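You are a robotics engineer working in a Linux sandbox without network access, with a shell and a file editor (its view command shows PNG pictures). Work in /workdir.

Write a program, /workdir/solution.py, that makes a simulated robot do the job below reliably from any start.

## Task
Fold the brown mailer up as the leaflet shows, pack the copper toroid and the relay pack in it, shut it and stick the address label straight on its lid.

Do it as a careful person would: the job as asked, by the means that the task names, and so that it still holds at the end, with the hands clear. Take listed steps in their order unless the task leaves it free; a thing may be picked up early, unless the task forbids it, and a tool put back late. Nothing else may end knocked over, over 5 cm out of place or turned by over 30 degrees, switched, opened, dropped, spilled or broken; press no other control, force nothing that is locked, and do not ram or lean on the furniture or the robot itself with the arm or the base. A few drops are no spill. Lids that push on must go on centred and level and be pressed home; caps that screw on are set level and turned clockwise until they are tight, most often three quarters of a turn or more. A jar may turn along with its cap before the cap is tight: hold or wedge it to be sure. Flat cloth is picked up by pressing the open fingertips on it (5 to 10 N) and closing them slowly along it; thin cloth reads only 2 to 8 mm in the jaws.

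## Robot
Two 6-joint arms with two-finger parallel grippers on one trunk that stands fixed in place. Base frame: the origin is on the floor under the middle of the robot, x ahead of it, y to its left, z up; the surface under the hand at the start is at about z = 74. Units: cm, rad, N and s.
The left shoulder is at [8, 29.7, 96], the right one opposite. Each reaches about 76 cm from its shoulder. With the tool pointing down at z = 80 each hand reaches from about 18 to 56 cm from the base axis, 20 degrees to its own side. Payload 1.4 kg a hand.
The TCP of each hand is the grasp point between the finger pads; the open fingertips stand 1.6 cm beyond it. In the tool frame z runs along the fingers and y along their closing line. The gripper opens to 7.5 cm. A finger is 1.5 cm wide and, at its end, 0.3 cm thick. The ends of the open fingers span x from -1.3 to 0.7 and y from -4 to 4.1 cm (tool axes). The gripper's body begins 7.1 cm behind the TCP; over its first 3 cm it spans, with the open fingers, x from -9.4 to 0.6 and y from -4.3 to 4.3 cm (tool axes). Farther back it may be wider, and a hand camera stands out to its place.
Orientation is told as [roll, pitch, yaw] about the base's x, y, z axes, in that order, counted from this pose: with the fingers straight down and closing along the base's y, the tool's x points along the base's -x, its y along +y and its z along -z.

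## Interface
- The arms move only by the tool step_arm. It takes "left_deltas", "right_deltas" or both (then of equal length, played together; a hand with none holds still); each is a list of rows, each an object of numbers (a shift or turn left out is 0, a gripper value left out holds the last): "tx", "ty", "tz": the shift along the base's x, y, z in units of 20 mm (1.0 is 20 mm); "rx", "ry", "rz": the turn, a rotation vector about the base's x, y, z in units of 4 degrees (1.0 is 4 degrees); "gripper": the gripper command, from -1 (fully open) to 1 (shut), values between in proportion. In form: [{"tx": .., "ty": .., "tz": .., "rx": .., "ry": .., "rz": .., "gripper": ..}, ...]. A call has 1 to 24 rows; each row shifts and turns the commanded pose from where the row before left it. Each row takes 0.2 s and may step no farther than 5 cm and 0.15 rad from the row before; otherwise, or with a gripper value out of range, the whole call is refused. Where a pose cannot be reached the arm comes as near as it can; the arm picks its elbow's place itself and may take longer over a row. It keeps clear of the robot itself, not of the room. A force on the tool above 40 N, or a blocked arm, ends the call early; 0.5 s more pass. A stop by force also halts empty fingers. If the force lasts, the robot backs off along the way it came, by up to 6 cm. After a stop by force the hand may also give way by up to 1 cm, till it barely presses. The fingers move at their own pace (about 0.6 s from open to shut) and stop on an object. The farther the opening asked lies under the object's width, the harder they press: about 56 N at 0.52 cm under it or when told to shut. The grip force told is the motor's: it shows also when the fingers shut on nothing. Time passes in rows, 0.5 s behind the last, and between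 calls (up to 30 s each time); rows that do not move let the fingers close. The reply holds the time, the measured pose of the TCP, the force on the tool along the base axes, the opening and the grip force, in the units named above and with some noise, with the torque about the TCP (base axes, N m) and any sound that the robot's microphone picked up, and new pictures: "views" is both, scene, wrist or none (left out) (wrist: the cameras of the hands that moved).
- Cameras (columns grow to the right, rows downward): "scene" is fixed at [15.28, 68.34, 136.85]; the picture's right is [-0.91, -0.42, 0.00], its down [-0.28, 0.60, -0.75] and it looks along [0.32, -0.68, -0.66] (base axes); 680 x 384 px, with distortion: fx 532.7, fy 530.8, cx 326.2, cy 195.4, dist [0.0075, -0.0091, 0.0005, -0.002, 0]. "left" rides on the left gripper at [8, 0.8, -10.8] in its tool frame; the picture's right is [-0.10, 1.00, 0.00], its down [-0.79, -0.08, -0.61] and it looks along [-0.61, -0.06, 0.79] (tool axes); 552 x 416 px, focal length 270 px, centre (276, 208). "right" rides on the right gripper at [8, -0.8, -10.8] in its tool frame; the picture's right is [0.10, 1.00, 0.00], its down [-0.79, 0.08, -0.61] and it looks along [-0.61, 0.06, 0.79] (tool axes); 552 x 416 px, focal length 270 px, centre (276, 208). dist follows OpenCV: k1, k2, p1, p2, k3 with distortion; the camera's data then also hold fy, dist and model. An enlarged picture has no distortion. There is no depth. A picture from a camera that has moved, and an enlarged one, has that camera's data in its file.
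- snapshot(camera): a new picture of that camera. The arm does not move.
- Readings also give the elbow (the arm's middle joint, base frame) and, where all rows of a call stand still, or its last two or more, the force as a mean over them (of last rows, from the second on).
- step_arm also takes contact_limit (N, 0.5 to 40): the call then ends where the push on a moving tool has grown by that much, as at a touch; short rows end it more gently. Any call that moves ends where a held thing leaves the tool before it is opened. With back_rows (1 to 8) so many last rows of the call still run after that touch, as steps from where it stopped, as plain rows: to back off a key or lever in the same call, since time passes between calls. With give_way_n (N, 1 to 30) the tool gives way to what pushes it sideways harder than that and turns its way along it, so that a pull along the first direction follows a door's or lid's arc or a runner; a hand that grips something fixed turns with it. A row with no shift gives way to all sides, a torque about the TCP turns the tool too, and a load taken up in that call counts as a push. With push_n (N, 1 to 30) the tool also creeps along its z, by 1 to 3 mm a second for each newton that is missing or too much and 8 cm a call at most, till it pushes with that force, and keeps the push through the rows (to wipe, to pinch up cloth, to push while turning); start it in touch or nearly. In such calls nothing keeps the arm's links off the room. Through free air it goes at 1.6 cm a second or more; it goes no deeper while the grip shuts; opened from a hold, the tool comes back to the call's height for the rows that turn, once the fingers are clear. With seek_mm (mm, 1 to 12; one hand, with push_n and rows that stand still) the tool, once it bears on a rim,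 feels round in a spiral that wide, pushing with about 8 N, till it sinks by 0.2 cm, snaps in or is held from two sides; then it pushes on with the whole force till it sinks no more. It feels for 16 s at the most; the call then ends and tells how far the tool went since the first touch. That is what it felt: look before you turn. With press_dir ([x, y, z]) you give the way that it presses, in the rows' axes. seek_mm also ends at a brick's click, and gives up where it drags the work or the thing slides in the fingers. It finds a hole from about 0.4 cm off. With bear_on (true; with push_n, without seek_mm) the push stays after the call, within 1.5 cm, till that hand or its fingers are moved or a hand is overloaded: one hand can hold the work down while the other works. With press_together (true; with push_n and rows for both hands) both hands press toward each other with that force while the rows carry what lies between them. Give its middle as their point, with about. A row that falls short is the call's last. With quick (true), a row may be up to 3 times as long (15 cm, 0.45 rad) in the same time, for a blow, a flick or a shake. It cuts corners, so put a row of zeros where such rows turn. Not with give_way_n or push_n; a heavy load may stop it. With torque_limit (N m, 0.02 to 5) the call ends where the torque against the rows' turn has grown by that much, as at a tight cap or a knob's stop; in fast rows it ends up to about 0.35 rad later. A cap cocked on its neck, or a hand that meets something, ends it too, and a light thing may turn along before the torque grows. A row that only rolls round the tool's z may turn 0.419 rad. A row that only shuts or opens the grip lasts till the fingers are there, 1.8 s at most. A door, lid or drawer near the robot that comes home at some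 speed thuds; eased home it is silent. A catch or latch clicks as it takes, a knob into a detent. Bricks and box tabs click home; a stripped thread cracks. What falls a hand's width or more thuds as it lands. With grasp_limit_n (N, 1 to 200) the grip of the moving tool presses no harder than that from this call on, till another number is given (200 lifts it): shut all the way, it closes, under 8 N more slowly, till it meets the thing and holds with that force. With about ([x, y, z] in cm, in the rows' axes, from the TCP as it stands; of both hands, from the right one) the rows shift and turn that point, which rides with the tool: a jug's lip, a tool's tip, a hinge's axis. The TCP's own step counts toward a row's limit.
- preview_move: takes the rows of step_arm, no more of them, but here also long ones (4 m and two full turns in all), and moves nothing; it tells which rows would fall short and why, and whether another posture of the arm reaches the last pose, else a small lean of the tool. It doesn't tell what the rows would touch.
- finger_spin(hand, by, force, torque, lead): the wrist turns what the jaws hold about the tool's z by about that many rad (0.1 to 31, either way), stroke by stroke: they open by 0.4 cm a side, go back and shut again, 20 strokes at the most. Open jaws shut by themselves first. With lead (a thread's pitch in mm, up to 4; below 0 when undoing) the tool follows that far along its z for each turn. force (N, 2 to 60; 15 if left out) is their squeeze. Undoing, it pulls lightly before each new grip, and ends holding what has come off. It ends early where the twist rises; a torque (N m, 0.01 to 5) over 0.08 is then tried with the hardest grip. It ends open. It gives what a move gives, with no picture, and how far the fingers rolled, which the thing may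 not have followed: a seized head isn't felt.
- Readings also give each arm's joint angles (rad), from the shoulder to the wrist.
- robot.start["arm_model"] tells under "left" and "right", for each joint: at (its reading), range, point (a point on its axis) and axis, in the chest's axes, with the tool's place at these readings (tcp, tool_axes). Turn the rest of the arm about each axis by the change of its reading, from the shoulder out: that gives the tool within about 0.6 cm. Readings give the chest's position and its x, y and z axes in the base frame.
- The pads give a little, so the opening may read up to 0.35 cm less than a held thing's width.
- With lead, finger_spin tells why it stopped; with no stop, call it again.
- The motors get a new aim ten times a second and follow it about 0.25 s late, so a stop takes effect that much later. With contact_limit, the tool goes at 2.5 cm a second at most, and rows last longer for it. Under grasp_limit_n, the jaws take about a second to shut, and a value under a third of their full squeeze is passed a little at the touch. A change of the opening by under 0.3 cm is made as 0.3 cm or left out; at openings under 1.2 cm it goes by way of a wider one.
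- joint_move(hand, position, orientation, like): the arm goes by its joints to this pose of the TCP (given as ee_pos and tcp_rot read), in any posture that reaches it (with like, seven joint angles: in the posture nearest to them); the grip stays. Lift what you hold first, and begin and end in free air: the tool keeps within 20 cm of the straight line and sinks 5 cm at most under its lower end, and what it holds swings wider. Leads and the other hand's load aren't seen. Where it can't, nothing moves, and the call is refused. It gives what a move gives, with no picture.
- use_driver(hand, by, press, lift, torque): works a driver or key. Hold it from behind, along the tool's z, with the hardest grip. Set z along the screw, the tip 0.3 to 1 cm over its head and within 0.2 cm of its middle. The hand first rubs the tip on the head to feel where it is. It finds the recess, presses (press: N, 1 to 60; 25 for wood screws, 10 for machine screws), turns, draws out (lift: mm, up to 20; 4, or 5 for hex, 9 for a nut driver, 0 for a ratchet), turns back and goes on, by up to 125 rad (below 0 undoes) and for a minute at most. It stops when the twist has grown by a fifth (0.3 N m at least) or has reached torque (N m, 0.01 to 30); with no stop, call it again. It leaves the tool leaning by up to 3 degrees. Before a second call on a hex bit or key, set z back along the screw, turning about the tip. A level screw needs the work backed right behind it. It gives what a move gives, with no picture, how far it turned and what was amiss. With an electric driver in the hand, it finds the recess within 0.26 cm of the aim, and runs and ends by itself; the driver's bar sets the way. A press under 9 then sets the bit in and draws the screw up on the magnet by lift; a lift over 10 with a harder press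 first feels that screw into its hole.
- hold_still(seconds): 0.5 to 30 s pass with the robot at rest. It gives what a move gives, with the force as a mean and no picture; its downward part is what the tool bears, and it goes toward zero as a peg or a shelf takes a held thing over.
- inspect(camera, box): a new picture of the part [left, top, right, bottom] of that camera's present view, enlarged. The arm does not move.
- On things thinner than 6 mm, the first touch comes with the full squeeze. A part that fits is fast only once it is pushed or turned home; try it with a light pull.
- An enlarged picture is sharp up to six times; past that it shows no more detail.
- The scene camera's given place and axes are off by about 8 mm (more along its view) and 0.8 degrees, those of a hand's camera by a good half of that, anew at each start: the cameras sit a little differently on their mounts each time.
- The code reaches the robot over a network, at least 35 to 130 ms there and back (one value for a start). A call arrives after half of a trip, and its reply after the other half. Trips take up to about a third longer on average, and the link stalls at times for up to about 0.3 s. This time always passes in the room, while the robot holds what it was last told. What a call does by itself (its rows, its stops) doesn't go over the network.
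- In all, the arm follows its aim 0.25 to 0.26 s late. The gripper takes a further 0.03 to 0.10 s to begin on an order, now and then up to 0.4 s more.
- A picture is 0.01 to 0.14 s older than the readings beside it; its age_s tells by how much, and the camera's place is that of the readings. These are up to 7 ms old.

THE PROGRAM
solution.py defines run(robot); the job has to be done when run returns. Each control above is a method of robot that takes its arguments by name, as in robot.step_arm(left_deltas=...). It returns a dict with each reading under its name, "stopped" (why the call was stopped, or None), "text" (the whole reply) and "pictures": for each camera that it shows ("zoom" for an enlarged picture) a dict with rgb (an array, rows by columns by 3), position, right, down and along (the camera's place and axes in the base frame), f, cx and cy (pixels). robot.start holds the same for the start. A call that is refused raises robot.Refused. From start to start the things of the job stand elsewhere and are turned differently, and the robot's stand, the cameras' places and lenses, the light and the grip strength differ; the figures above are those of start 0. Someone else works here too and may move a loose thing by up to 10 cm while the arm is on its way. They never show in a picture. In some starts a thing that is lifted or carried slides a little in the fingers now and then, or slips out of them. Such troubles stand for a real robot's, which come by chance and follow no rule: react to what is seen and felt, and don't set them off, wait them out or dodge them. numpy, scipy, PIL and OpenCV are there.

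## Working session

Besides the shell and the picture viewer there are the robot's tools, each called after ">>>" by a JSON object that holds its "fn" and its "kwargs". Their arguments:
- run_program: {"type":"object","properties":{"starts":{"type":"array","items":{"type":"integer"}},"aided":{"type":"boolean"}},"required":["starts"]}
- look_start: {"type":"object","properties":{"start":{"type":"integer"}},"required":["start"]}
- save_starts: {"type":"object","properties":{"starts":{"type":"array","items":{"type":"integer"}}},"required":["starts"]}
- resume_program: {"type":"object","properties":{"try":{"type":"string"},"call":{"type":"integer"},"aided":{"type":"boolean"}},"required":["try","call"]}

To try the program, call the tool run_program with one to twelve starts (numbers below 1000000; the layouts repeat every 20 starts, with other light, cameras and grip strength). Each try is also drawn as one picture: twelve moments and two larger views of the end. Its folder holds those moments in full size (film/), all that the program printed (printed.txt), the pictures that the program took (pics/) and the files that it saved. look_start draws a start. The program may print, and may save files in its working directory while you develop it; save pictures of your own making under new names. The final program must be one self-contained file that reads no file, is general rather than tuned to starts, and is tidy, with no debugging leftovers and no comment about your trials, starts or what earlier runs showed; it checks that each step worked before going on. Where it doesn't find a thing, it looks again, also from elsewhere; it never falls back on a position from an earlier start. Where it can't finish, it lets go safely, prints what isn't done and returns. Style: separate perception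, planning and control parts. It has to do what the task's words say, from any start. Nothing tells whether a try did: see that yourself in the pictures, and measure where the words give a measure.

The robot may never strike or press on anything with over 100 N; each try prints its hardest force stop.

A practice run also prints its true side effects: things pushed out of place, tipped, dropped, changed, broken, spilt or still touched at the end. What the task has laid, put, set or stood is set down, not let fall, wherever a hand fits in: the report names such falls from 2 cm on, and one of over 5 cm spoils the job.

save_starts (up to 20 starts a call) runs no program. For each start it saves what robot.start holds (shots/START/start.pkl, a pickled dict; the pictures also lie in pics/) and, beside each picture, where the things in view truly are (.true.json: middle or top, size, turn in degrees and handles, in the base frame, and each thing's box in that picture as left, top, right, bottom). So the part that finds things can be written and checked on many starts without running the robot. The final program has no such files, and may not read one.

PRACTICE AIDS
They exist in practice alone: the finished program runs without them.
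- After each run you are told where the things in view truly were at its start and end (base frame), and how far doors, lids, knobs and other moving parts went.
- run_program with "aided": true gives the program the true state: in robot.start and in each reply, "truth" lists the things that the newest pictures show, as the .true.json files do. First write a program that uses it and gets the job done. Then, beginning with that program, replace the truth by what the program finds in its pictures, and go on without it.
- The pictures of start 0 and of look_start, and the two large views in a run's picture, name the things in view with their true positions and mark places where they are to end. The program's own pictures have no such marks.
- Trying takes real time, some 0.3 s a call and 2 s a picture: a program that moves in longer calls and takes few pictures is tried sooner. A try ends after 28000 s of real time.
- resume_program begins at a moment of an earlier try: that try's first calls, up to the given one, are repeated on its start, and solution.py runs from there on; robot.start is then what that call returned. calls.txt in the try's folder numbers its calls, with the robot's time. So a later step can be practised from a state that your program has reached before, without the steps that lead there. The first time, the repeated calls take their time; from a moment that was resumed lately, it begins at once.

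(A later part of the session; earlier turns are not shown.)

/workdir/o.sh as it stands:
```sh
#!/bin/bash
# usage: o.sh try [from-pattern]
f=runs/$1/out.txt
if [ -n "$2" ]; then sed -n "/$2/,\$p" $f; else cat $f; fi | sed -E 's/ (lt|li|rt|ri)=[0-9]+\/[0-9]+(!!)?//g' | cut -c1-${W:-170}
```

View /workdir/v/a.jpg

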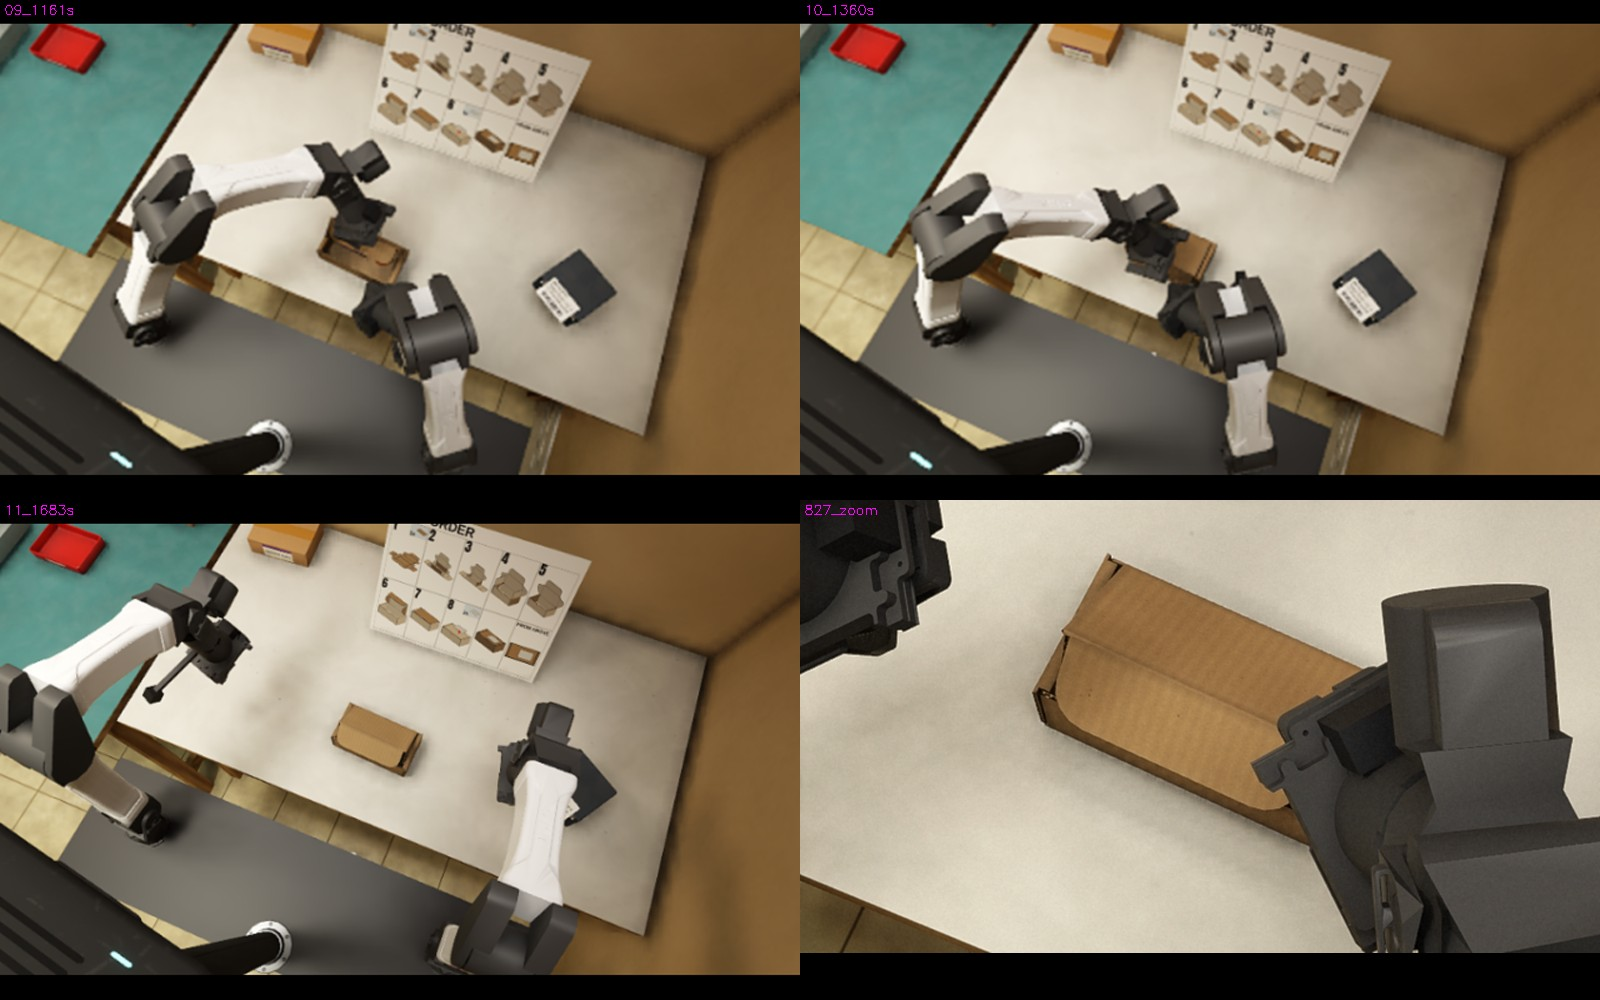

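```bash
cd /workdir; ls *.md *.txt exp 2>/dev/null | tr '\n' ' '; echo; cat exp/live.py; cat exp/p2.py; ./o.sh 143_start113 "tuck" | cut -c1-190 | tail -60
```

```text
NOTES.md all20.txt v1.txt v2.txt vj1.txt  exp: base.py dev.py e1.py e10.py e11.py e12.py e13.py e14.py e15.py e16.py e17.py e18.py e19.py e2.py e20.py e21.py e22.py e23.py e24.py e25.py e26.py e27.py e28.py e29.py e3.py e30.py e31.py e32.py e33.py e34.py e35.py e36.py e37.py e38.py e39.py e4.py e40.py e41.py e42.py e43.py e44.py e45.py e46.py e47.py e48.py e49.py e5.py e50.py e51.py e52.py e53.py e54.py e55.py e56.py e57.py e58.py e59.py e6.py e60.py e61.py e62.py e63.py e64.py e65.py e66.py e7.py e8.py e9.py f1.py f2.py g1.py g2.py g3.py l1.py l2.py l3.py lab.py live.py p1.py p2.py r1.py skills.py wp.py 
import pickle,time,os,traceback
np.set_printoptions(precision=2,suppress=True,linewidth=200)
AL=lambda n:n.replace(' wall top',' top').replace(' lid wing',' wing').replace(' wall','').replace(' flap','')
AB=lambda n:''.join(w[0] for w in n.replace('wing','g').split()) if ' ' in n else n
FR=lambda f:None if f is None else np.r_[f[:2,3],deg(yaw_of(f))].round(1)
T0=time.time()
import builtins
def print(*a,**k):
    with open("out.txt","a") as f: builtins.print(*a,file=f)
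class Spy:
    def __init__(s,robot,n=0): s.r=robot; s.n=n; s.start=robot.start; s.Refused=robot.Refused; s.truth={}; s.fresh={}; s.t=0; s.eat(robot.start)
    def eat(s,r):
        s.fresh.update({t['name'].replace('brown mailer ',''):t for t in (r.get('truth') or [])}); s.truth.update(s.fresh); s.t=r.get('time',s.t)
    def __getattr__(s,name):
        def f(**k):
            s.n+=1; r=getattr(s.r,name)(**k)
            if name not in('snapshot','inspect'): s.fresh={}
            s.eat(r)
            if 'left_ee_pos' in r and name!='snapshot':
                open('log.txt','a').write('%d %.1f %s '%(s.n,r['time'],''.join(h[0]+str(len(k[h+'_deltas'])) for h in HANDS if h+'_deltas' in k) or name)+' | '.join('%s w%.2f f%s'%(r[h+'_ee_pos'],r[h+'_grip_width'],r[h+'_wrist_force']) for h in HANDS)+'\n')
            for l in r['text'].split('\n'):
                if name not in('inspect','snapshot') and l.strip() and not l.startswith(('time','left_','right_','chest','truth','picture','stops so far','left joints','right joints')): print('   [%d] %s'%(s.n,l[:110]))
            return r
        return f
def overlay(belief,p,name,polys=()):
    im=cv2.cvtColor(p.rgb,cv2.COLOR_RGB2BGR).copy(); poses=Model(belief.box,belief.angles).poses
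    for c in [apply(t,c[3]) for t,c in zip(poses,PANELS.values())]+list(polys):
        cv2.polylines(im,[np.clip(p.project(c)*16,-1e5,1e5).astype('i4')],True,(0,255,0),1,cv2.LINE_AA,4)
    cv2.imwrite(name+'.jpg',im)
def compare(w,tag):
    fr=w.rig.robot.fresh; T={AL(n):t['now'] for n,t in fr.items() if 'now' in t}; m=fr.get('brown mailer'); A=w.belief.angles; b=FR(w.belief.box)
    s='  %s[%d] box %s'%(tag,w.rig.robot.n,b)
    if m: s+=' err %s%s'%(np.r_[b[:2]-m['centre'][:2],(b[2]-m['yaw']+180)%360-180].round(1),' TILT %s'%m['tilt'] if m['tilt'] else '')
    if T: s+=' '+' '.join('%s=%d/%d%s'%(AB(n),T[n],deg(A[n]),'!!'*int(abs(T[n]-deg(A[n]))>5)) for n in HINGES if n in T and (abs(T[n]-deg(A[n]))>2.5 or (tag=='obs' and abs(T[n])>3 and n not in w.locked)))
    else: s+=' '+' '.join('%s=%d'%(AB(n),deg(A[n])) for n in HINGES if tag=='obs' and abs(A[n])>.05 and n not in w.locked)
    print(s,flush=True)
def keep(w,pics,before,tag,**more):
    n=w.rig.robot.n
    pickle.dump(dict(pics=[{k:v for k,v in p.__dict__.items() if k not in('smooth','warmth','colours')} for p in pics],mean=before.mean,cov=before.cov,truth=dict(w.rig.robot.fresh),**more),open('k%03d_%s.pkl'%(n,tag),'wb'))
    for p in pics: overlay(w.belief,p,'s%03d_%s_%s'%(n,tag,p.source))
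def hook(cls,name):
    def deco(f):
        old=getattr(cls,name); setattr(cls,name,lambda s,*a,**k:f(old,s,*a,**k))
    return deco
PICS=[]; PEEK=set()
@hook(Rig,'picture')
def _(old,s,*a):
    p=old(s,*a); PICS.append(p); return p
@hook(Watcher,'look')
def _(old,s,*hands,**k):
    PICS.clear(); b=s.belief.copy()
    try: old(s,*hands,**k)
    finally: compare(s,'look'); keep(s,PICS,b,'look')
@hook(Watcher,'observe')
def _(old,s,hinges=()):
    PICS.clear(); b=s.belief.copy(); old(s,hinges); compare(s,'obs'); keep(s,PICS,b,'obs',hinges=hinges,locked=set(s.locked))
@hook(Watcher,'survey')
def _(old,s):
    PICS.clear()
    try: old(s)
    finally: keep(s,PICS,s.belief,'survey')
    compare(s,'survey'); print('   edge',s.table.edge,'side',s.table.side,'label',FR(s.label),[(i.name,FR(f)) for i,f in s.places.items()])
@hook(Watcher,'sight_item')
def _(old,s,item,hand):
    PICS.clear(); r=old(s,item,hand); t=s.rig.robot.fresh.get(item.name,{}); print('  item',item.name,r,FR(s.places[item]),t.get('centre'),t.get('yaw')); keep(s,PICS,s.belief,'item'); return r
@hook(Watcher,'contents')
def _(old,s):
    PICS.clear(); r=old(s); fr=s.rig.robot.fresh; print('  contents',[i.name for i in r],[(apply(inv(s.belief.box),fr[i.name]['centre']),fr[i.name]['tilt']) for i in ITEMS if i.name in fr]); keep(s,PICS,s.belief,'contents'); return r
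@hook(Watcher,'sight_label')
def _(old,s,hand,frame,*a,**k):
    PICS.clear(); r=old(s,hand,frame,*a,**k); t=s.rig.robot.fresh.get('address label',{})
    print('  label',hand,None if r is None else np.r_[r[:3,3],deg(yaw_of(r))],t.get('centre'),t.get('yaw'),t.get('tilt')); keep(s,PICS,s.belief,'label',frame=frame)
    for p in PICS: overlay(s.belief,p,'s%03d_label_%s'%(s.rig.robot.n,p.source),[apply(frame if r is None else r,LABEL_HALF*np.array([[1,1,0],[1,-1,0],[-1,-1,0],[-1,1,0]]))])
    return r
def snap(w,tag):
    p=w.close_up('scene',apply(w.belief.box,np.array([(u,v,z) for u in(-16,16) for v in(-9,12) for z in(0,12)])))
    if p is not None: cv2.imwrite('s%03d_%s.jpg'%(w.rig.robot.n,tag.replace(' ','_')),p.rgb[...,::-1])
    return ' '.join('%s=%d'%(AB(AL(n)),t['now']) for n,t in w.rig.robot.fresh.items() if 'now' in t and abs(t['now'])>3 and AL(n) not in w.locked)
BOTH=set()
def note(s,tag,hand,**v):
    if tag in BOTH:
        PICS.clear(); ps=[s.rig.picture(h) for h in HANDS]; keep(s.watcher,ps,s.belief,tag,hand=hand)
    a=s.arms[hand]; B=inv(s.belief.box); r=s.rig.reply
    print('     %s[%d] %s tip %s w %.2f f %s'%(tag,s.rig.robot.n,hand[0],apply(B@a.tool,FINGERTIP).round(1),a.opening,r[hand+'_wrist_force']),' '.join('%s %s'%(k,np.round(x,1)) for k,x in v.items() if k!='label'),snap(s.watcher,tag) if tag in PEEK else '',flush=True)
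Bench.note=note
@hook(Bench,'back_off')
def _(old,s):
    print('     trouble:',snap(s.watcher,'trouble'),[l.name for l in traceback.extract_tb(__import__('sys').exc_info()[2])][1:]); old(s)
@hook(Job,'move')
def _(old,s,goal):
    print('  move',FR(s.belief.box),'->',FR(goal)); old(s,goal)
def save(job,name):
    rig,w=job.rig,job.watcher
    pickle.dump(dict(n=rig.robot.n,start={k:v for k,v in rig.robot.start.items()},mean=job.belief.mean,cov=job.belief.cov,reply={k:v for k,v in rig.reply.items() if k!='pictures'},
      arms={h:{k:v for k,v in a.__dict__.items() if k not in('belief','kinematics')} for h,a in rig.arms.items()},table=w.table.__dict__,places={i.name:f for i,f in w.places.items()},label=w.label,locked=w.locked,
      job={k:v for k,v in job.__dict__.items() if k not in('rig','belief','room','watcher','bench','handling','peel','laying','layout')},layout=job.layout and job.layout.__dict__),open(name,'wb'))
def restore(robot,path):
    st=pickle.load(open(path,'rb')); spy=Spy(robot,st['n']); spy.start=st['start']; job=Job(spy); w=job.watcher
    job.belief.mean,job.belief.cov=st['mean'],st['cov']; job.rig.reply=st['reply']; job.__dict__.update(st['job'])
    if st.get('layout'): job.layout=Layout.__new__(Layout); job.layout.verdicts={}; job.layout.__dict__.update(st['layout'])
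    for h,a in job.rig.arms.items(): a.__dict__.update(st['arms'][h])
    tb=Table.__new__(Table); tb.__dict__.update(st['table']); tb.__dict__.setdefault('side',min(-58,st['label'][1,3]-24)); job.room.things['table']=tb; w.note_label(st['label']); w.locked=st['locked']
    for i in ITEMS:
        if i.name in st['places']: w.note_item(i,st['places'][i.name])
    return job
CMD={h:[] for h in HANDS}
@hook(Arm,'row')
def _(old,s,*a,**k):
    r=old(s,*a,**k); CMD[s.hand].append((s.command,s.width)); return r
@hook(Rig,'send')
def _(old,s,rows,**k):
    try: return old(s,rows,**k)
    finally:
        for h,c in CMD.items():
            if c:
                P=s.room.postures(h,[x[0] for x in c],[x[1] for x in c]); lee=(s.room.BEAM.distance(P.centres)-P.radii).min(-1)
                if lee.min()<1.5 or 'out of reach' in s.reply['text']:
                    pickle.dump((s.robot.n,h,c[:],lee,[l for l in s.reply['text'].split('\n') if 'out of reach' in l]),open('beam.pkl','ab'))
            c.clear()
STOP=[]; CAP=[3000]
@hook(Job,'next_task')
def _(old,s):
    t=old(s); save(s,'cp%03d.pkl'%s.rig.robot.n); print('TASK',t and t[0],'call',s.rig.robot.n,'t %.0f'%s.rig.robot.t,'real %.0f cpu %.0f'%(time.time()-T0,time.process_time()),flush=True)
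    return None if t and (t[0] in STOP or time.time()-T0>CAP[0]) else t
real_run=run
FROM=[None]
def run(robot):
    try:
        if robot.start['time']>1: resume(robot,*FROM)
        else: real_run(Spy(robot))
    except Exception: print('CRASH',traceback.format_exc()[-1500:])
def resume(robot,tr,n,retry=True):
    job=restore(robot,'/workdir/runs/%s/cp%03d.pkl'%(tr,n))
    try: job.work(); print('DONE')
    except Trouble as t: print('Not done:',t); job.bench.back_off()
    job.rig.travel(**{h:rest_pose(h) for h in HANDS})
PEEK|={'pressed','left','rolled','pinched','curled','tilted','under','handed','led','wedged'}
Job.MOST_TRIES=5
CAP[0]=2500
     at[490] r tip [ 4.   2.4 10.8] w 0.17 f [-8.9, -9.4, -1.9] angles [ 90.1  -2.1 148. ] lag [0.3 0.2 0.1] more [0.3 0.5 0.2] 
     pushed[491] r tip [ 4.   2.4 10.8] w 0.17 f [-8.9, -9.4, -1.9]  
  obs[500] box [ 37.1   3.2 -92. ] err [0.6 0.3 0. ] rg=88/89
TASK left wing call 500 t 1023 real 1214 cpu 77
  look[504] box [ 37.1   3.2 -92. ] err [0.6 0.3 0. ]
     held[505] r tip [ 5.5  5.8 16.3] w 0.21 f [-7.0, 0.1, 4.1]  
  look[508] box [ 37.7   3.6 -89.8] err [1.2 0.5 3.2] TILT 1 lid=-4/0 tuck=-6/0!!
     gripped[510] l tip [-12.    4.9  10.7] w 0.21 f [-4.0, 2.3, 3.1]  
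     at[512] l tip [-8.5  0.6 11. ] w 0.21 f [-5.0, 5.2, 0.8] angles [88.9 -0.9 75. ] lag [-0.2  0.4 -0.1] more [-0.2  0.5 -0.1] 
     at[516] l tip [-3.4  2.7 10.9] w 0.21 f [-9.0, 0.0, -0.6] angles [ 88.9  -0.9 152. ] lag [-0.8  0.3  0. ] more [-3.3  1.9  0.1] 
     pushed[517] l tip [-3.4  2.7 10.9] w 0.21 f [-9.0, 0.0, -0.6]  
  obs[526] box [ 37.7   3.7 -92.5] err [0.6 0.3 0.5] lg=90/92 rg=88/88
TASK tuck call 526 t 1111 real 1339 cpu 80
  look[529] box [ 37.7   3.7 -92.6] err [0.6 0.3 0.4]
     held[531] l tip [-2.9 -4.3  3.7] w 0.24 f [3.4, 2.8, 5.7]  
  look[533] box [ 37.8   3.8 -92.7] err [0.4 0.4 0.3] TILT 1
     gripped[535] r tip [ 5.8  5.3 16.7] w 0.21 f [0.5, -4.2, 3.3]  
     at[536] r tip [ 5.7  9.1 15.7] w 0.21 f [-1.5, -2.9, 6.0] angles [19.6 -2.8 45. ] lag [-0.   0.3 -0.3] more [0. 0. 0.] 
     at[538] r tip [ 5.6  9.8 13.4] w 0.21 f [-3.5, -3.9, 5.9] angles [ 28  -4 109] lag [ 0.1  0.3 -0.6] more [0. 0. 0.] 
     pushed[539] r tip [ 5.6  9.8 13.4] w 0.21 f [-3.5, -3.9, 5.9]  
  obs[549] box [ 38.3   3.9 -91.9] err [0.6 0.3 0.1] tuck=59/58 lg=90/93 rg=88/88
TASK lid call 549 t 1194 real 1459 cpu 86
  look[553] box [ 38.3   3.9 -91.9] err [0.6 0.3 0.1]
     held[556] r tip [ 1.4 -4.9  2.5] w 0.00 f [-1.9, 0.4, -5.3]  
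  look[559] box [ 38.9   4.2 -92.9] err [ 0.9  0.6 -0.9]
     wedged[560] l tip [-0.2  1.4 12.1] w 4.51 f [8.6, -2.7, 2.8]  tuck=104 front=89 lid=11 lg=90 rg=88 back=91
     kept[565] l tip [-0.3  0.3 11.3] w 4.41 f [2.6, -3.7, 2.9] lag [-0.1  0.3 -0.1] more [-0.8  1.8 -0.6] 
     kept[566] l tip [-0.4 -0.2 10.7] w 4.34 f [7.6, -4.0, 4.1] lag [-0.   0.2  0. ] more [-0.9  2.1 -0.6] 
     kept[567] l tip [-0.5 -0.7 10. ] w 4.20 f [5.5, -3.3, 2.0] lag [0.  0.2 0.1] more [-0.9  2.3 -0.5] 
     kept[568] l tip [-0.5 -1.   9.2] w 4.13 f [5.8, -2.7, 2.0] lag [0.1 0.1 0.1] more [-0.7  2.5 -0.4] 
     kept[569] l tip [-0.6 -0.9  8.9] w 3.46 f [3.1, -2.2, 3.0] lag [ 0.1 -0.1 -0. ] more [-0.6  2.3 -0.4] 
     kept[572] l tip [-0.6 -1.1  8.5] w 3.36 f [-1.8, -0.9, 7.6] lag [ 0.1 -0.2 -0.1] more [-0.3  1.4 -1.3] 
     kept[575] l tip [-0.6 -1.6  7.8] w 3.57 f [1.7, 1.6, 6.3] lag [ 0.1 -0.1  0. ] more [ 0.2  0.1 -2.2] 
     kept[576] l tip [-0.6 -1.9  7.2] w 3.57 f [2.3, 1.6, 6.4] lag [ 0.1 -0.2 -0.1] more [ 0.3 -0.1 -2.3] 
     led[576] l tip [-0.6 -1.9  7.2] w 3.57 f [2.3, 1.6, 6.4]  front=90 tuck=122 lid=67 lg=90 rg=88 back=91
     pressed[578] l tip [-0.8 -3.1  5.6] w 6.44 f [2.2, -1.7, 10.1]  front=89 tuck=88 lid=91 rg=88 lg=90
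  obs[587] box [ 39.2   4.1 -91.3] err [0.6 0.4 0.7] lid=91/94 lg=90/90 rg=88/90
TASK label call 587 t 1288 real 1562 cpu 90
  label right [ 44.03 -32.08  81.6  -76.77] [43.1, -32.5, 81.6] -77.0 0
  label right [ 43.89 -32.2   81.69 -76.3 ] [43.1, -32.5, 81.6] -77.0 0
     pinched[599] r tip [36.6  4.   8.1] w 0.00 f [5.4, 3.3, -1.5]  lg=90
     twisted[601] r tip [36.5  4.1  8.4] w 0.00 f [-1.3, 1.9, -2.7]  
     tested[602] r tip [36.9  4.1  9.7] w 0.00 f [3.0, -3.2, -2.7]  
  look[606] box [ 39.2   4.1 -91.3] err [0.6 0.4 0.7] lid=91/94 tuck=88/80!!
  label left [ 40.27   2.8   83.04 -99.2 ] [39.4, 2.3, 83.0] -99.0 32
     hovering[613] r tip [ 1.1 -0.5  9.9] w 0.00 f [-1.5, 0.6, 3.6] turn -9.1 pitch 29.0 seen 34.0 
  label left [ 40.17   3.04  83.07 -93.66] [39.3, 2.6, 83.0] -94.0 33
     hovering[616] r tip [ 1.1 -0.6  9.9] w 0.00 f [-1.0, -0.5, 2.9] turn -3.1 pitch 29.0 seen 34.8 
  label left [ 40.15   3.3   83.   -90.32] [39.3, 2.8, 83.0] -91.0 33
     hovering[619] r tip [ 0.9 -0.7  9.9] w 0.00 f [-1.1, 0.2, 3.6] turn 0.2 pitch 29.0 seen 34.8 
     laid[620] r tip [ 1.3 -1.2  6.2] w 0.00 f [0.5, 0.4, 3.3]  
     held[624] l tip [-0.9  1.7  5.6] w 0.00 f [-2.5, 2.3, 15.1]  
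     left[625] r tip [ 1.5 -5.3  9.6] w 0.98 f [0.3, -1.3, -5.3]  lid=91 back=91 lg=90 tuck=88 front=89 rg=88
  obs[631] box [ 39.1   4.  -91.1] err [ 0.6  0.3 -0.1] lid=91/94 lg=90/90 rg=88/90
TASK smoothing call 631 t 1373 real 1679 cpu 98
  look[633] box [ 39.1   4.  -91.1] err [ 0.6  0.3 -0.1] lid=91/94 tuck=88/80!!
  label left [ 39.64   2.69  79.8  -91.33] [38.8, 2.4, 79.8] -91.0 3
  obs[654] box [ 39.1   4.  -91.1] err [ 0.6  0.3 -0.1] lid=91/95 lg=90/90 rg=88/90
TASK None call 654 t 1422 real 1729 cpu 102
The mailer is folded, packed, shut and labelled.
```

```bash
cd /workdir; echo; grep -H "led\[" runs/1[234]*_start*/out.txt | grep -v "rolled\|curled" | sed 's/runs.//; s/.out.txt: *//' | awk '{s=$1; for(i=2;i<=NF;i++) if ($i ~ /^(tuck|lid)=/) s=s" "$i; print s}' | tr '\n' ';' ; echo; grep -h -A3 "pressed\[" runs/1[234]*_start*/out.txt | grep "obs\[" | grep -o "lid=[0-9]*" | sort | uniq -c
```

```text
121_start34led[645] tuck=133 lid=30;123_start34led[645] tuck=127 lid=68;124_start34led[679];127_start34led[659];128_start53led[574];133_start95led[631];135_start125led[509];135_start133led[639];135_start154led[592];135_start154led[662];135_start154led[724];135_start154led[787];139_start161led[609];139_start162led[613];139_start163led[610];139_start165led[555];139_start165led[589];139_start169led[653];139_start172led[561];140_start180led[764] tuck=126 lid=58;140_start181led[622] tuck=138 lid=50;140_start181led[692] tuck=105 lid=65;140_start184led[671] tuck=131 lid=57;140_start185led[574] tuck=127 lid=60;140_start186led[629] tuck=125 lid=61;140_start188led[613] tuck=127 lid=62;140_start189led[664] tuck=132 lid=55;140_start189led[712] tuck=83 lid=68;140_start189led[751] tuck=82 lid=70;140_start189led[790] tuck=82 lid=72;140_start189led[836] tuck=82 lid=72;140_start190led[664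] tuck=124 lid=61;140_start191led[687] tuck=133 lid=57;140_start196led[567] tuck=132 lid=58;140_start198led[689] tuck=118 lid=65;140_start199led[675] tuck=124 lid=58;142_start102led[650] tuck=129 lid=64;142_start103led[581] tuck=113 lid=70;142_start107led[662] tuck=126 lid=67;142_start109led[682] tuck=122 lid=69;142_start111led[624] tuck=117 lid=70;142_start112led[613] tuck=122 lid=69;142_start113led[617] tuck=126 lid=67;142_start114led[528] tuck=128 lid=64;142_start115led[609] tuck=111 lid=76;142_start116led[605] tuck=127 lid=64;142_start117led[554] tuck=103 lid=70;142_start119led[639] tuck=127 lid=65;143_start113led[576] tuck=122 lid=67;143_start115led[639] tuck=129 lid=65;143_start116led[578] tuck=123 lid=68;143_start179led[717] tuck=128 lid=64;143_start180led[680] tuck=126 lid=68;143_start181led[586] tuck=124 lid=68;143_start185led[554] tuck=129 lid=65;143_start186led[636] tuck=116 lid=70;143_start188led[617] tuck=120 lid=72;143_start190led[686] tuck=115 lid=73;143_start198led[830] tuck=130 lid=63;
      1 lid=14
      1 lid=16
      1 lid=29
      2 lid=35
      1 lid=46
      1 lid=47
      2 lid=51
      2 lid=52
      1 lid=7
      1 lid=74
      1 lid=80
      1 lid=88
      1 lid=9
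      4 lid=90
     38 lid=91
```

```bash
cd /workdir; ./o.sh 140_start189 "TASK lid" | grep -v "look\|held" | cut -c1-150 | head -48; echo; ./o.sh 140_start181 "TASK lid" | grep -v "look\|held\|kept" | cut -c1-150 | head -14; sed -n 1,150p src/36_pushes.py
```

```text
TASK lid call 622 t 1311 real 1702 cpu 110
     wedged[632] l tip [-0.4  1.3 11.8] w 4.55 f [6.3, -1.4, 2.2]  tuck=105 front=89 lid=12 lg=90 rg=87 back=91
     kept[639] l tip [-0.4  0.2 11.3] w 4.44 f [2.4, -1.9, 2.8] lag [-0.   0.2 -0.1] more [-0.3  1.5 -0.5] 
     kept[642] l tip [-0.5 -0.3 10.6] w 4.29 f [5.8, -3.5, 2.7] lag [ 0.   0.1 -0. ] more [-0.3  1.6 -0.6] 
     kept[646] l tip [-0.7 -0.5  9.8] w 4.21 f [6.6, -0.4, 0.2] lag [ 0.2 -0.2  0.2] more [0.6 0.4 0.1] 
     kept[653] l tip [-0.6 -1.   9.2] w 4.12 f [5.7, -0.3, 0.7] lag [ 0.1 -0.2  0. ] more [ 0.9 -0.4  0.2] 
     kept[656] l tip [-0.5 -1.1  8.8] w 3.45 f [7.5, -1.6, 2.1] lag [ 0.  -0.1 -0.1] more [ 1.  -0.5  0.2] 
     kept[662] l tip [-0.4 -1.4  8.4] w 3.33 f [2.0, -1.0, 6.9] lag [-0.1 -0.  -0.1] more [ 0.1 -0.7 -0.6] 
     kept[664] l tip [-0.4 -1.9  7.7] w 3.65 f [3.3, 0.5, 6.1] lag [-0.1  0.   0. ] more [-0.1 -0.9 -0.8] 
     led[664] l tip [-0.4 -1.9  7.7] w 3.65 f [3.3, 0.5, 6.1]  tuck=132 lid=55 front=90 lg=90 rg=88 back=91
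     pressed[666] l tip [-0.4 -2.8  6.7] w 6.44 f [0.7, 2.1, 17.8]  lid=65 front=91 tuck=95 lg=89 rg=88 back=91
  obs[675] box [ 37.9   3.5 -80.9] err [-0.3 -0.3 -0.9] lid=35/35 tuck=81/79 lg=89/89 rg=87/89
TASK lid call 675 t 1423 real 1828 cpu 114
  move [ 37.9   3.5 -80.9] -> [ 37.5   6.  -92. ]
     slid[682] l tip [-11.3   0.3   3.2] w 0.00 f [-4.9, 7.0, 3.9] lags [ 1.1 -0.  -1.  -0.3] right [ 9.4 -9.2 -3.1] 
     slid[683] l tip [-11.3   1.2   3.2] w 0.00 f [-7.1, 7.3, 3.1] lags [ 0.2 -0.1 -0.2 -0.3] right [ 8.2 -7.7  0.7] 
  obs[688] box [ 37.7   5.9 -90.1] err [-0.2 -0.3 -1.1] lid=35/35 tuck=81/79 lg=89/89 rg=87/89
     wedged[698] l tip [-0.8  0.9 11. ] w 4.52 f [9.3, -2.4, 0.5]  front=90 lid=48 tuck=82 rg=87 lg=89
     kept[703] l tip [-0.4  0.7 11.1] w 4.52 f [-0.1, -1.3, -3.8] lag [-0.1 -0.3  0.1] more [0.1 2.7 2.2] 
     kept[704] l tip [-0.5  0.1 10.5] w 4.23 f [7.1, -2.1, 0.4] lag [ 0.1 -0.2  0.1] more [0.2 2.5 2.3] 
     kept[705] l tip [-0.3 -0.6  9.9] w 4.23 f [5.2, -1.4, -1.0] lag [-0.2 -0.1  0.1] more [-0.1  2.4  2.4] 
     kept[706] l tip [-0.3 -0.9  9.2] w 3.94 f [4.9, -2.5, -0.6] lag [-0.1 -0.1  0. ] more [-0.2  2.3  2.4] 
     kept[709] l tip [-0.5 -1.2  8.6] w 3.39 f [-0.7, 0.7, 2.5] lag [-0.   0.1  0.1] more [-0.5  1.4  1.8] 
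     kept[710] l tip [-0.5 -1.3  8.4] w 3.36 f [-0.2, 0.6, 4.8] lag [ 0.  -0.  -0.1] more [-0.4  1.4  1.8] 
     kept[712] l tip [-0.4 -1.6  7.8] w 3.60 f [1.2, 1.4, 3.5] lag [-0.  -0.2 -0.1] more [-0.6  0.8  1.6] 
     led[712] l tip [-0.4 -1.6  7.8] w 3.60 f [1.2, 1.4, 3.5]  tuck=83 front=90 lid=68 rg=88 lg=89
     pressed[714] l tip [-0.6 -3.5  6.4] w 6.41 f [1.5, 2.4, 17.4]  tuck=68 front=91 lid=83 rg=88 lg=89
  obs[723] box [ 39.1   5.9 -90.4] err [-0.4 -0.3 -0.4] lid=51/53 tuck=79/74 lg=89/89 rg=87/91
TASK lid call 723 t 1541 real 1962 cpu 128
     wedged[733] l tip [-1.   1.3 10.6] w 4.49 f [8.1, -2.1, -1.0]  front=90 lid=51 tuck=78 rg=87 lg=89 back=90
     kept[738] l tip [-0.4  0.6 11.1] w 4.52 f [2.7, -1.6, -2.4] lag [-0.1 -0.2  0.1] more [0.  2.4 2.2] 
     kept[741] l tip [-0.4 -0.2 10.4] w 4.21 f [3.3, -0.2, -1.7] lag [-0.1  0.1  0.2] more [0.  2.6 3. ] 
     kept[744] l tip [-0.6 -0.7 10. ] w 4.21 f [0.3, 0.5, 1.6] lag [ 0.2  0.1 -0. ] more [0.1 2.4 2.5] 
     kept[746] l tip [-0.5 -0.8  9.3] w 3.92 f [5.7, -1.4, -1.5] lag [-0.  -0.2 -0.1] more [0.  1.7 2.3] 
     kept[747] l tip [-0.5 -1.1  8.8] w 3.42 f [5.9, -2.6, -0.4] lag [ 0.  0. -0.] more [0.1 1.7 2.3] 
     kept[749] l tip [-0.5 -1.3  8.5] w 3.33 f [0.6, -1.0, 3.3] lag [-0.  -0.  -0.1] more [0.  1.5 1.8] 
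     kept[751] l tip [-0.4 -1.7  7.8] w 3.65 f [1.9, 1.3, 3.4] lag [-0.  -0.1 -0.1] more [-0.1  0.9  1.5] 
     led[751] l tip [-0.4 -1.7  7.8] w 3.65 f [1.9, 1.3, 3.4]  tuck=82 front=90 lid=70 lg=89 rg=88
     pressed[753] l tip [-0.9 -3.7  6.5] w 6.41 f [0.0, 3.0, 19.4]  tuck=68 front=91 lid=83 rg=88 lg=89
  obs[762] box [ 40.8   5.6 -90.2] err [-0.4 -0.3 -0.2] lid=47/50 tuck=71/66!! lg=89/90 rg=87/91
TASK lid call 762 t 1637 real 2053 cpu 133
     wedged[771] l tip [-1.   1.6 10.8] w 4.47 f [11.5, -3.6, 0.1]  front=90 lid=51 tuck=71 rg=87 lg=89 back=90
     kept[776] l tip [-0.5  0.9 11.2] w 4.47 f [2.8, -2.0, -2.1] lag [ 0.  -0.1 -0. ] more [0.  2.9 1.7] 
     kept[778] l tip [-0.5  0.3 10.6] w 4.47 f [8.4, -2.2, 0.0] lag [ 0.1 -0.1  0.1] more [0.3 2.5 2. ] 
     kept[782] l tip [-0.5 -0.4 10. ] w 4.18 f [-4.6, 1.6, 1.4] lag [0.  0.1 0. ] more [0.4 3.1 1.4] 
     kept[784] l tip [-0.4 -0.6  9.4] w 4.18 f [6.2, -3.7, -1.4] lag [-0.1 -0.1 -0. ] more [0.4 2.3 1.4] 
     kept[785] l tip [-0.3 -0.8  9. ] w 3.39 f [5.9, -2.3, -1.2] lag [-0.1 -0.1 -0.1] more [0.3 2.2 1.2] 
     kept[788] l tip [-0.4 -1.   8.5] w 3.31 f [-1.5, 0.1, 2.9] lag [-0.1 -0.1 -0.1] more [0.1 2.3 0.9] 

TASK lid call 574 t 1240 real 1734 cpu 100
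     wedged[584] l tip [-0.5  1.4 11.9] w 4.56 f [9.8, -3.0, 2.7]  tuck=106 front=89 lid=11 lg=89 rg=88 back=91
     led[622] l tip [-0.4 -1.8  7.9] w 3.43 f [2.2, 3.3, 7.0]  tuck=138 lid=50 front=91 lg=89 back=91 rg=87
     pressed[624] l tip [-0.5 -2.6  7. ] w 6.44 f [1.0, 2.4, 19.8]  lid=55 front=91 tuck=105 lg=89 back=91 rg=88
lid: the lid did not go down
     trouble: front=90 tuck=84 rg=88 lid=30 back=91 ['shut', 'shut']
  obs[636] box [ 38.7   2.5 -81.3] err [-0.1  0.3 -0.3] lid=29/30 tuck=84/82 lg=89/72!! rg=88/72!!
TASK right wing call 636 t 1336 real 1855 cpu 109
right wing: there is no room for the hands
     trouble: lg=89 tuck=84 rg=88 lid=29 ['fold_wing', 'stroke', 'prepare']
  obs[643] box [ 38.7   2.5 -81.2] err [-0.1  0.3 -0.2] lid=29/31 tuck=84/81 lg=89/74!! rg=88/84
TASK left wing call 643 t 1370 real 2102 cpu 305
left wing: there is no room for the hands
     trouble: tuck=84 lg=89 rg=88 lid=29 ['fold_wing', 'stroke', 'prepare']
def _finger_surface():
    """Points over the finger on the tool's +y side, with the jaws shut."""
    points = []
    for back in np.r_[np.arange(0, 3, 0.25), np.arange(3, 7.3, 0.5)]:
        low, high, thickness = finger_section(back)
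        points += [(x, y, TIP - back) for x in np.linspace(low, high, 3 + int(2 * (high - low))) for y in (0, thickness)]
    return np.array(points)


FINGER_SURFACE = _finger_surface()


def leaning(side, back, camera):
    """Tool axes with the wrist so many degrees toward the mailer's right and toward its front."""
    return aimed(Z + X * math.tan(rad(side)) - Y * math.tan(rad(back)), camera)


class Stage:
    """A moment of a push: hinge angles (degrees), the fingertip's spot on the panel, the tool's axes, the force,
    how far the finger stays off the panel, and the opening."""

    def __init__(self, angles, spot, axes, force=0.0, off=0.0, width=0.0):
        self.angles, self.spot, self.axes, self.force, self.off, self.width = angles, vec(*spot), axes, force, off, width

    def toward(self, other, share):
        mix = lambda a, b: a + (b - a) * share
        return Stage({name: mix(angle, other.angles[name]) for name, angle in self.angles.items()},
                     mix(self.spot, other.spot), blend(pose(rotation=self.axes), pose(rotation=other.axes), share)[:3, :3],
                     mix(self.force, other.force), mix(self.off, other.off), mix(self.width, other.width))


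class Push:
    """Turns panels by pushing on the outside of one of them with a finger, while the other hand holds the mailer."""

    GAIN, CORRECTIONS = 1.2, 2  # N for each cm that the finger trails, and how often that is made up at a stage

    def __init__(self, hand, panel, angles, stages, returns, holds, finger=0, touched=(), reach_in=4.5):
        """`returns` are the stages on the way back; `finger` picks one of the open fingers by its side of the tool;
        `touched` are further panels that the fingers may touch; `holds` gives the other hand's choices for a frame."""
        self.hand, self.panel, self.rest, self.stages, self.returns = hand, panel, angles, stages, returns
        self.holds, self.finger, self.touched, self.hold, self.reach_in = holds, finger, [panel, *touched], None, reach_in

    def tip(self, stage):
        return vec(0, self.finger * stage.width / 2, TIP)

    def angles(self, stage):
        return {**self.rest, **{name: rad(angle) for name, angle in stage.angles.items()}}

    def normal(self, stage):
        return panel_poses(self.angles(stage))[self.panel][:3, 2]

    def step(self, stage, more=np.zeros(3)):
        """The step at which the finger lies against the panel, by its tip or by its face."""
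        panel = panel_poses(self.angles(stage))[self.panel]
        tool = placed(stage.axes, apply(panel, vec(*stage.spot, 0)), self.tip(stage))
        sides = [self.finger] if stage.width else (-1, 1)
        surface = np.vstack([(FINGER_SURFACE + Y * stage.width / 2) * [1, side, 1] for side in sides])
        local = apply(inv(panel) @ tool, surface)
        through = np.where(inside_polygon(PANELS[self.panel][3], local), local[:, 2], -np.inf)
        first = np.argmax(through)
        return Step(pose(-panel[:3, 2] * (through[first] + stage.off)) @ tool, stage.width,
                    panel[:3, :3] @ self.force(stage) + more, surface[first])

    def force(self, stage):
        """The finger's force, in the axes of the flat blank."""
        return stage.force * Z

    def between(self, a, b, stride=0.9):
        """The stages after a up to b, one for each row."""
        stages = (a, a.toward(b, 0.5), b)
        tools = [self.step(stage).target for stage in stages]
        tips = [apply(tool, self.tip(stage)) for tool, stage in zip(tools, stages)]
        count = math.ceil(max(np.linalg.norm(np.diff(tips, axis=0), axis=1).sum() / stride, gap(tools[0], tools[2])[1] / 0.07, 1))
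        return [a.toward(b, (i + 1) / count) for i in range(count)]

    def drawn_back(self, stage, share=1.0):
        return self.step(stage).target @ pose(-Z * self.reach_in * share)

    def fits(self, room, frame, _):
        """Whether both hands have room with the mailer in this frame; chooses the holding hand's pose."""
        stages = self.stages[:1] + [a.toward(b, share) for a, b in zip(self.stages, self.stages[1:]) for share in (0.5, 1)]
        stroke = [self.step(stage) for stage in stages]
        ends = [Step(self.drawn_back(stage), stage.width) for stage in (self.stages[0], self.returns[-1])]
        if not room.allows(self.hand, [step.within(frame) for step in stroke + ends], None):
            return False
        states = [self.angles(stage) for stage in stages]
        others = [name for name in PANEL_NAMES if name not in self.touched]
        for state, step in zip(states, stroke):
            postures = room.postures(self.hand, frame @ step.target, step.width)
            if (card_gap(postures, standing_card(frame, [state], self.touched), slice(None)) + room.give < 0.2
                    or card_gap(postures, standing_card(frame, [state], others), slice(FINGER_BALLS, None)) + room.give < 0.3):
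                return False
        if self.holds is None:
            return True
        self.hold = choose_hold(room, OTHER[self.hand], frame, self.holds(frame), stroke + ends,
                                states + [self.angles(self.returns[-1])])
        return self.hold is not None


class Swing(Push):
    """Turns a panel that is gripped by its faces; the stages give the tool's axes in the flat blank."""

    def step(self, stage, more=np.zeros(3)):
        panel = panel_poses(self.angles(stage))[self.panel]
        return Step(panel @ placed(stage.axes, vec(*stage.spot, CARD / 2), (0, 0, TIP)), stage.width, more)

    def nearest_stage(self, tool):
        course = (stage for a, b in zip(self.stages[1:], self.stages[2:]) for stage in self.between(a, b))
        return min(course, key=lambda stage: gap(self.step(stage).target, tool)[0])


def pressing(hand, points):
    return lambda frame: presses(hand, points, frame)


def among(holds):
    return lambda _: holds


def card_gap(postures, card, balls):
    """Least distance from some of a hand's balls to these points of card."""
    return (cKDTree(card).query(postures.centres[balls])[0] - postures.radii[balls]).min() if len(card) else np.inf


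def back_wall_pushes(angles, end, hands=HANDS, hold=None):
    """The ways to lift the back wall over by the side edge of the tuck; a hold may be given that the other hand keeps."""
    start = deg(angles["back"])
    for lean, back, turn in ((48, 20, 0), (48, 35, 0), (48, 28, 25), (48, 35, 25), (48, 42, 0), (40, 28, 0)):
        for hand in hands:
            s = SIDES[hand]
            stage = lambda wall, force, off=0.0: Stage(
                {"back": wall, "lid": 9 * force, "tuck": 2 * force}, (5.6 * s, 21),
                leaning(s * lean, np.interp(wall, [20, 80], [back, 0]), heading(rad(s * turn - 90))), force, off)
            stages = [stage(start, 0, np.interp(start, [12, 19], [0.3, 1.5]))]
            stages += [stage(wall, 0.9) for wall in np.linspace(start + 12, end, max(2, math.ceil((end - start) / 30)))]
            anchors = [(-u * s, v) for u, v in ((12, -2.5), (13.5, -2.5), (16.5, -2.5), (13.5, 1), (16.5, 2))]
            yield Push(hand, "tuck", {**angles, "tilt": 0.0}, stages, [stage(0.56 * end, 0, 0.8)],
                       among([hold]) if hold else pressing(OTHER[hand], anchors))


class BaseTilt:
    """Starts the crease of the flat back wall: one hand presses that wall down, the other tilts the base up by the front wall
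    and then goes under the tuck. On the way down it draws the tuck out from under whatever stands behind it."""

    SET = 20  # degrees that the crease keeps

    def __init__(self, grip, tilt, end):
        self.hand, self.grip, self.tilt, self.end = grip.hand, grip, tilt, end
        self.lowering = grip.lifting([24, 24, 24, 21, 18, 15, 12, 9, 6, 3, 0],
                                     [0.8, 1.6, 2.4, 2.4, 2.2, 1.8, 1.3, 0.8, 0.4, 0.1, 0])
```

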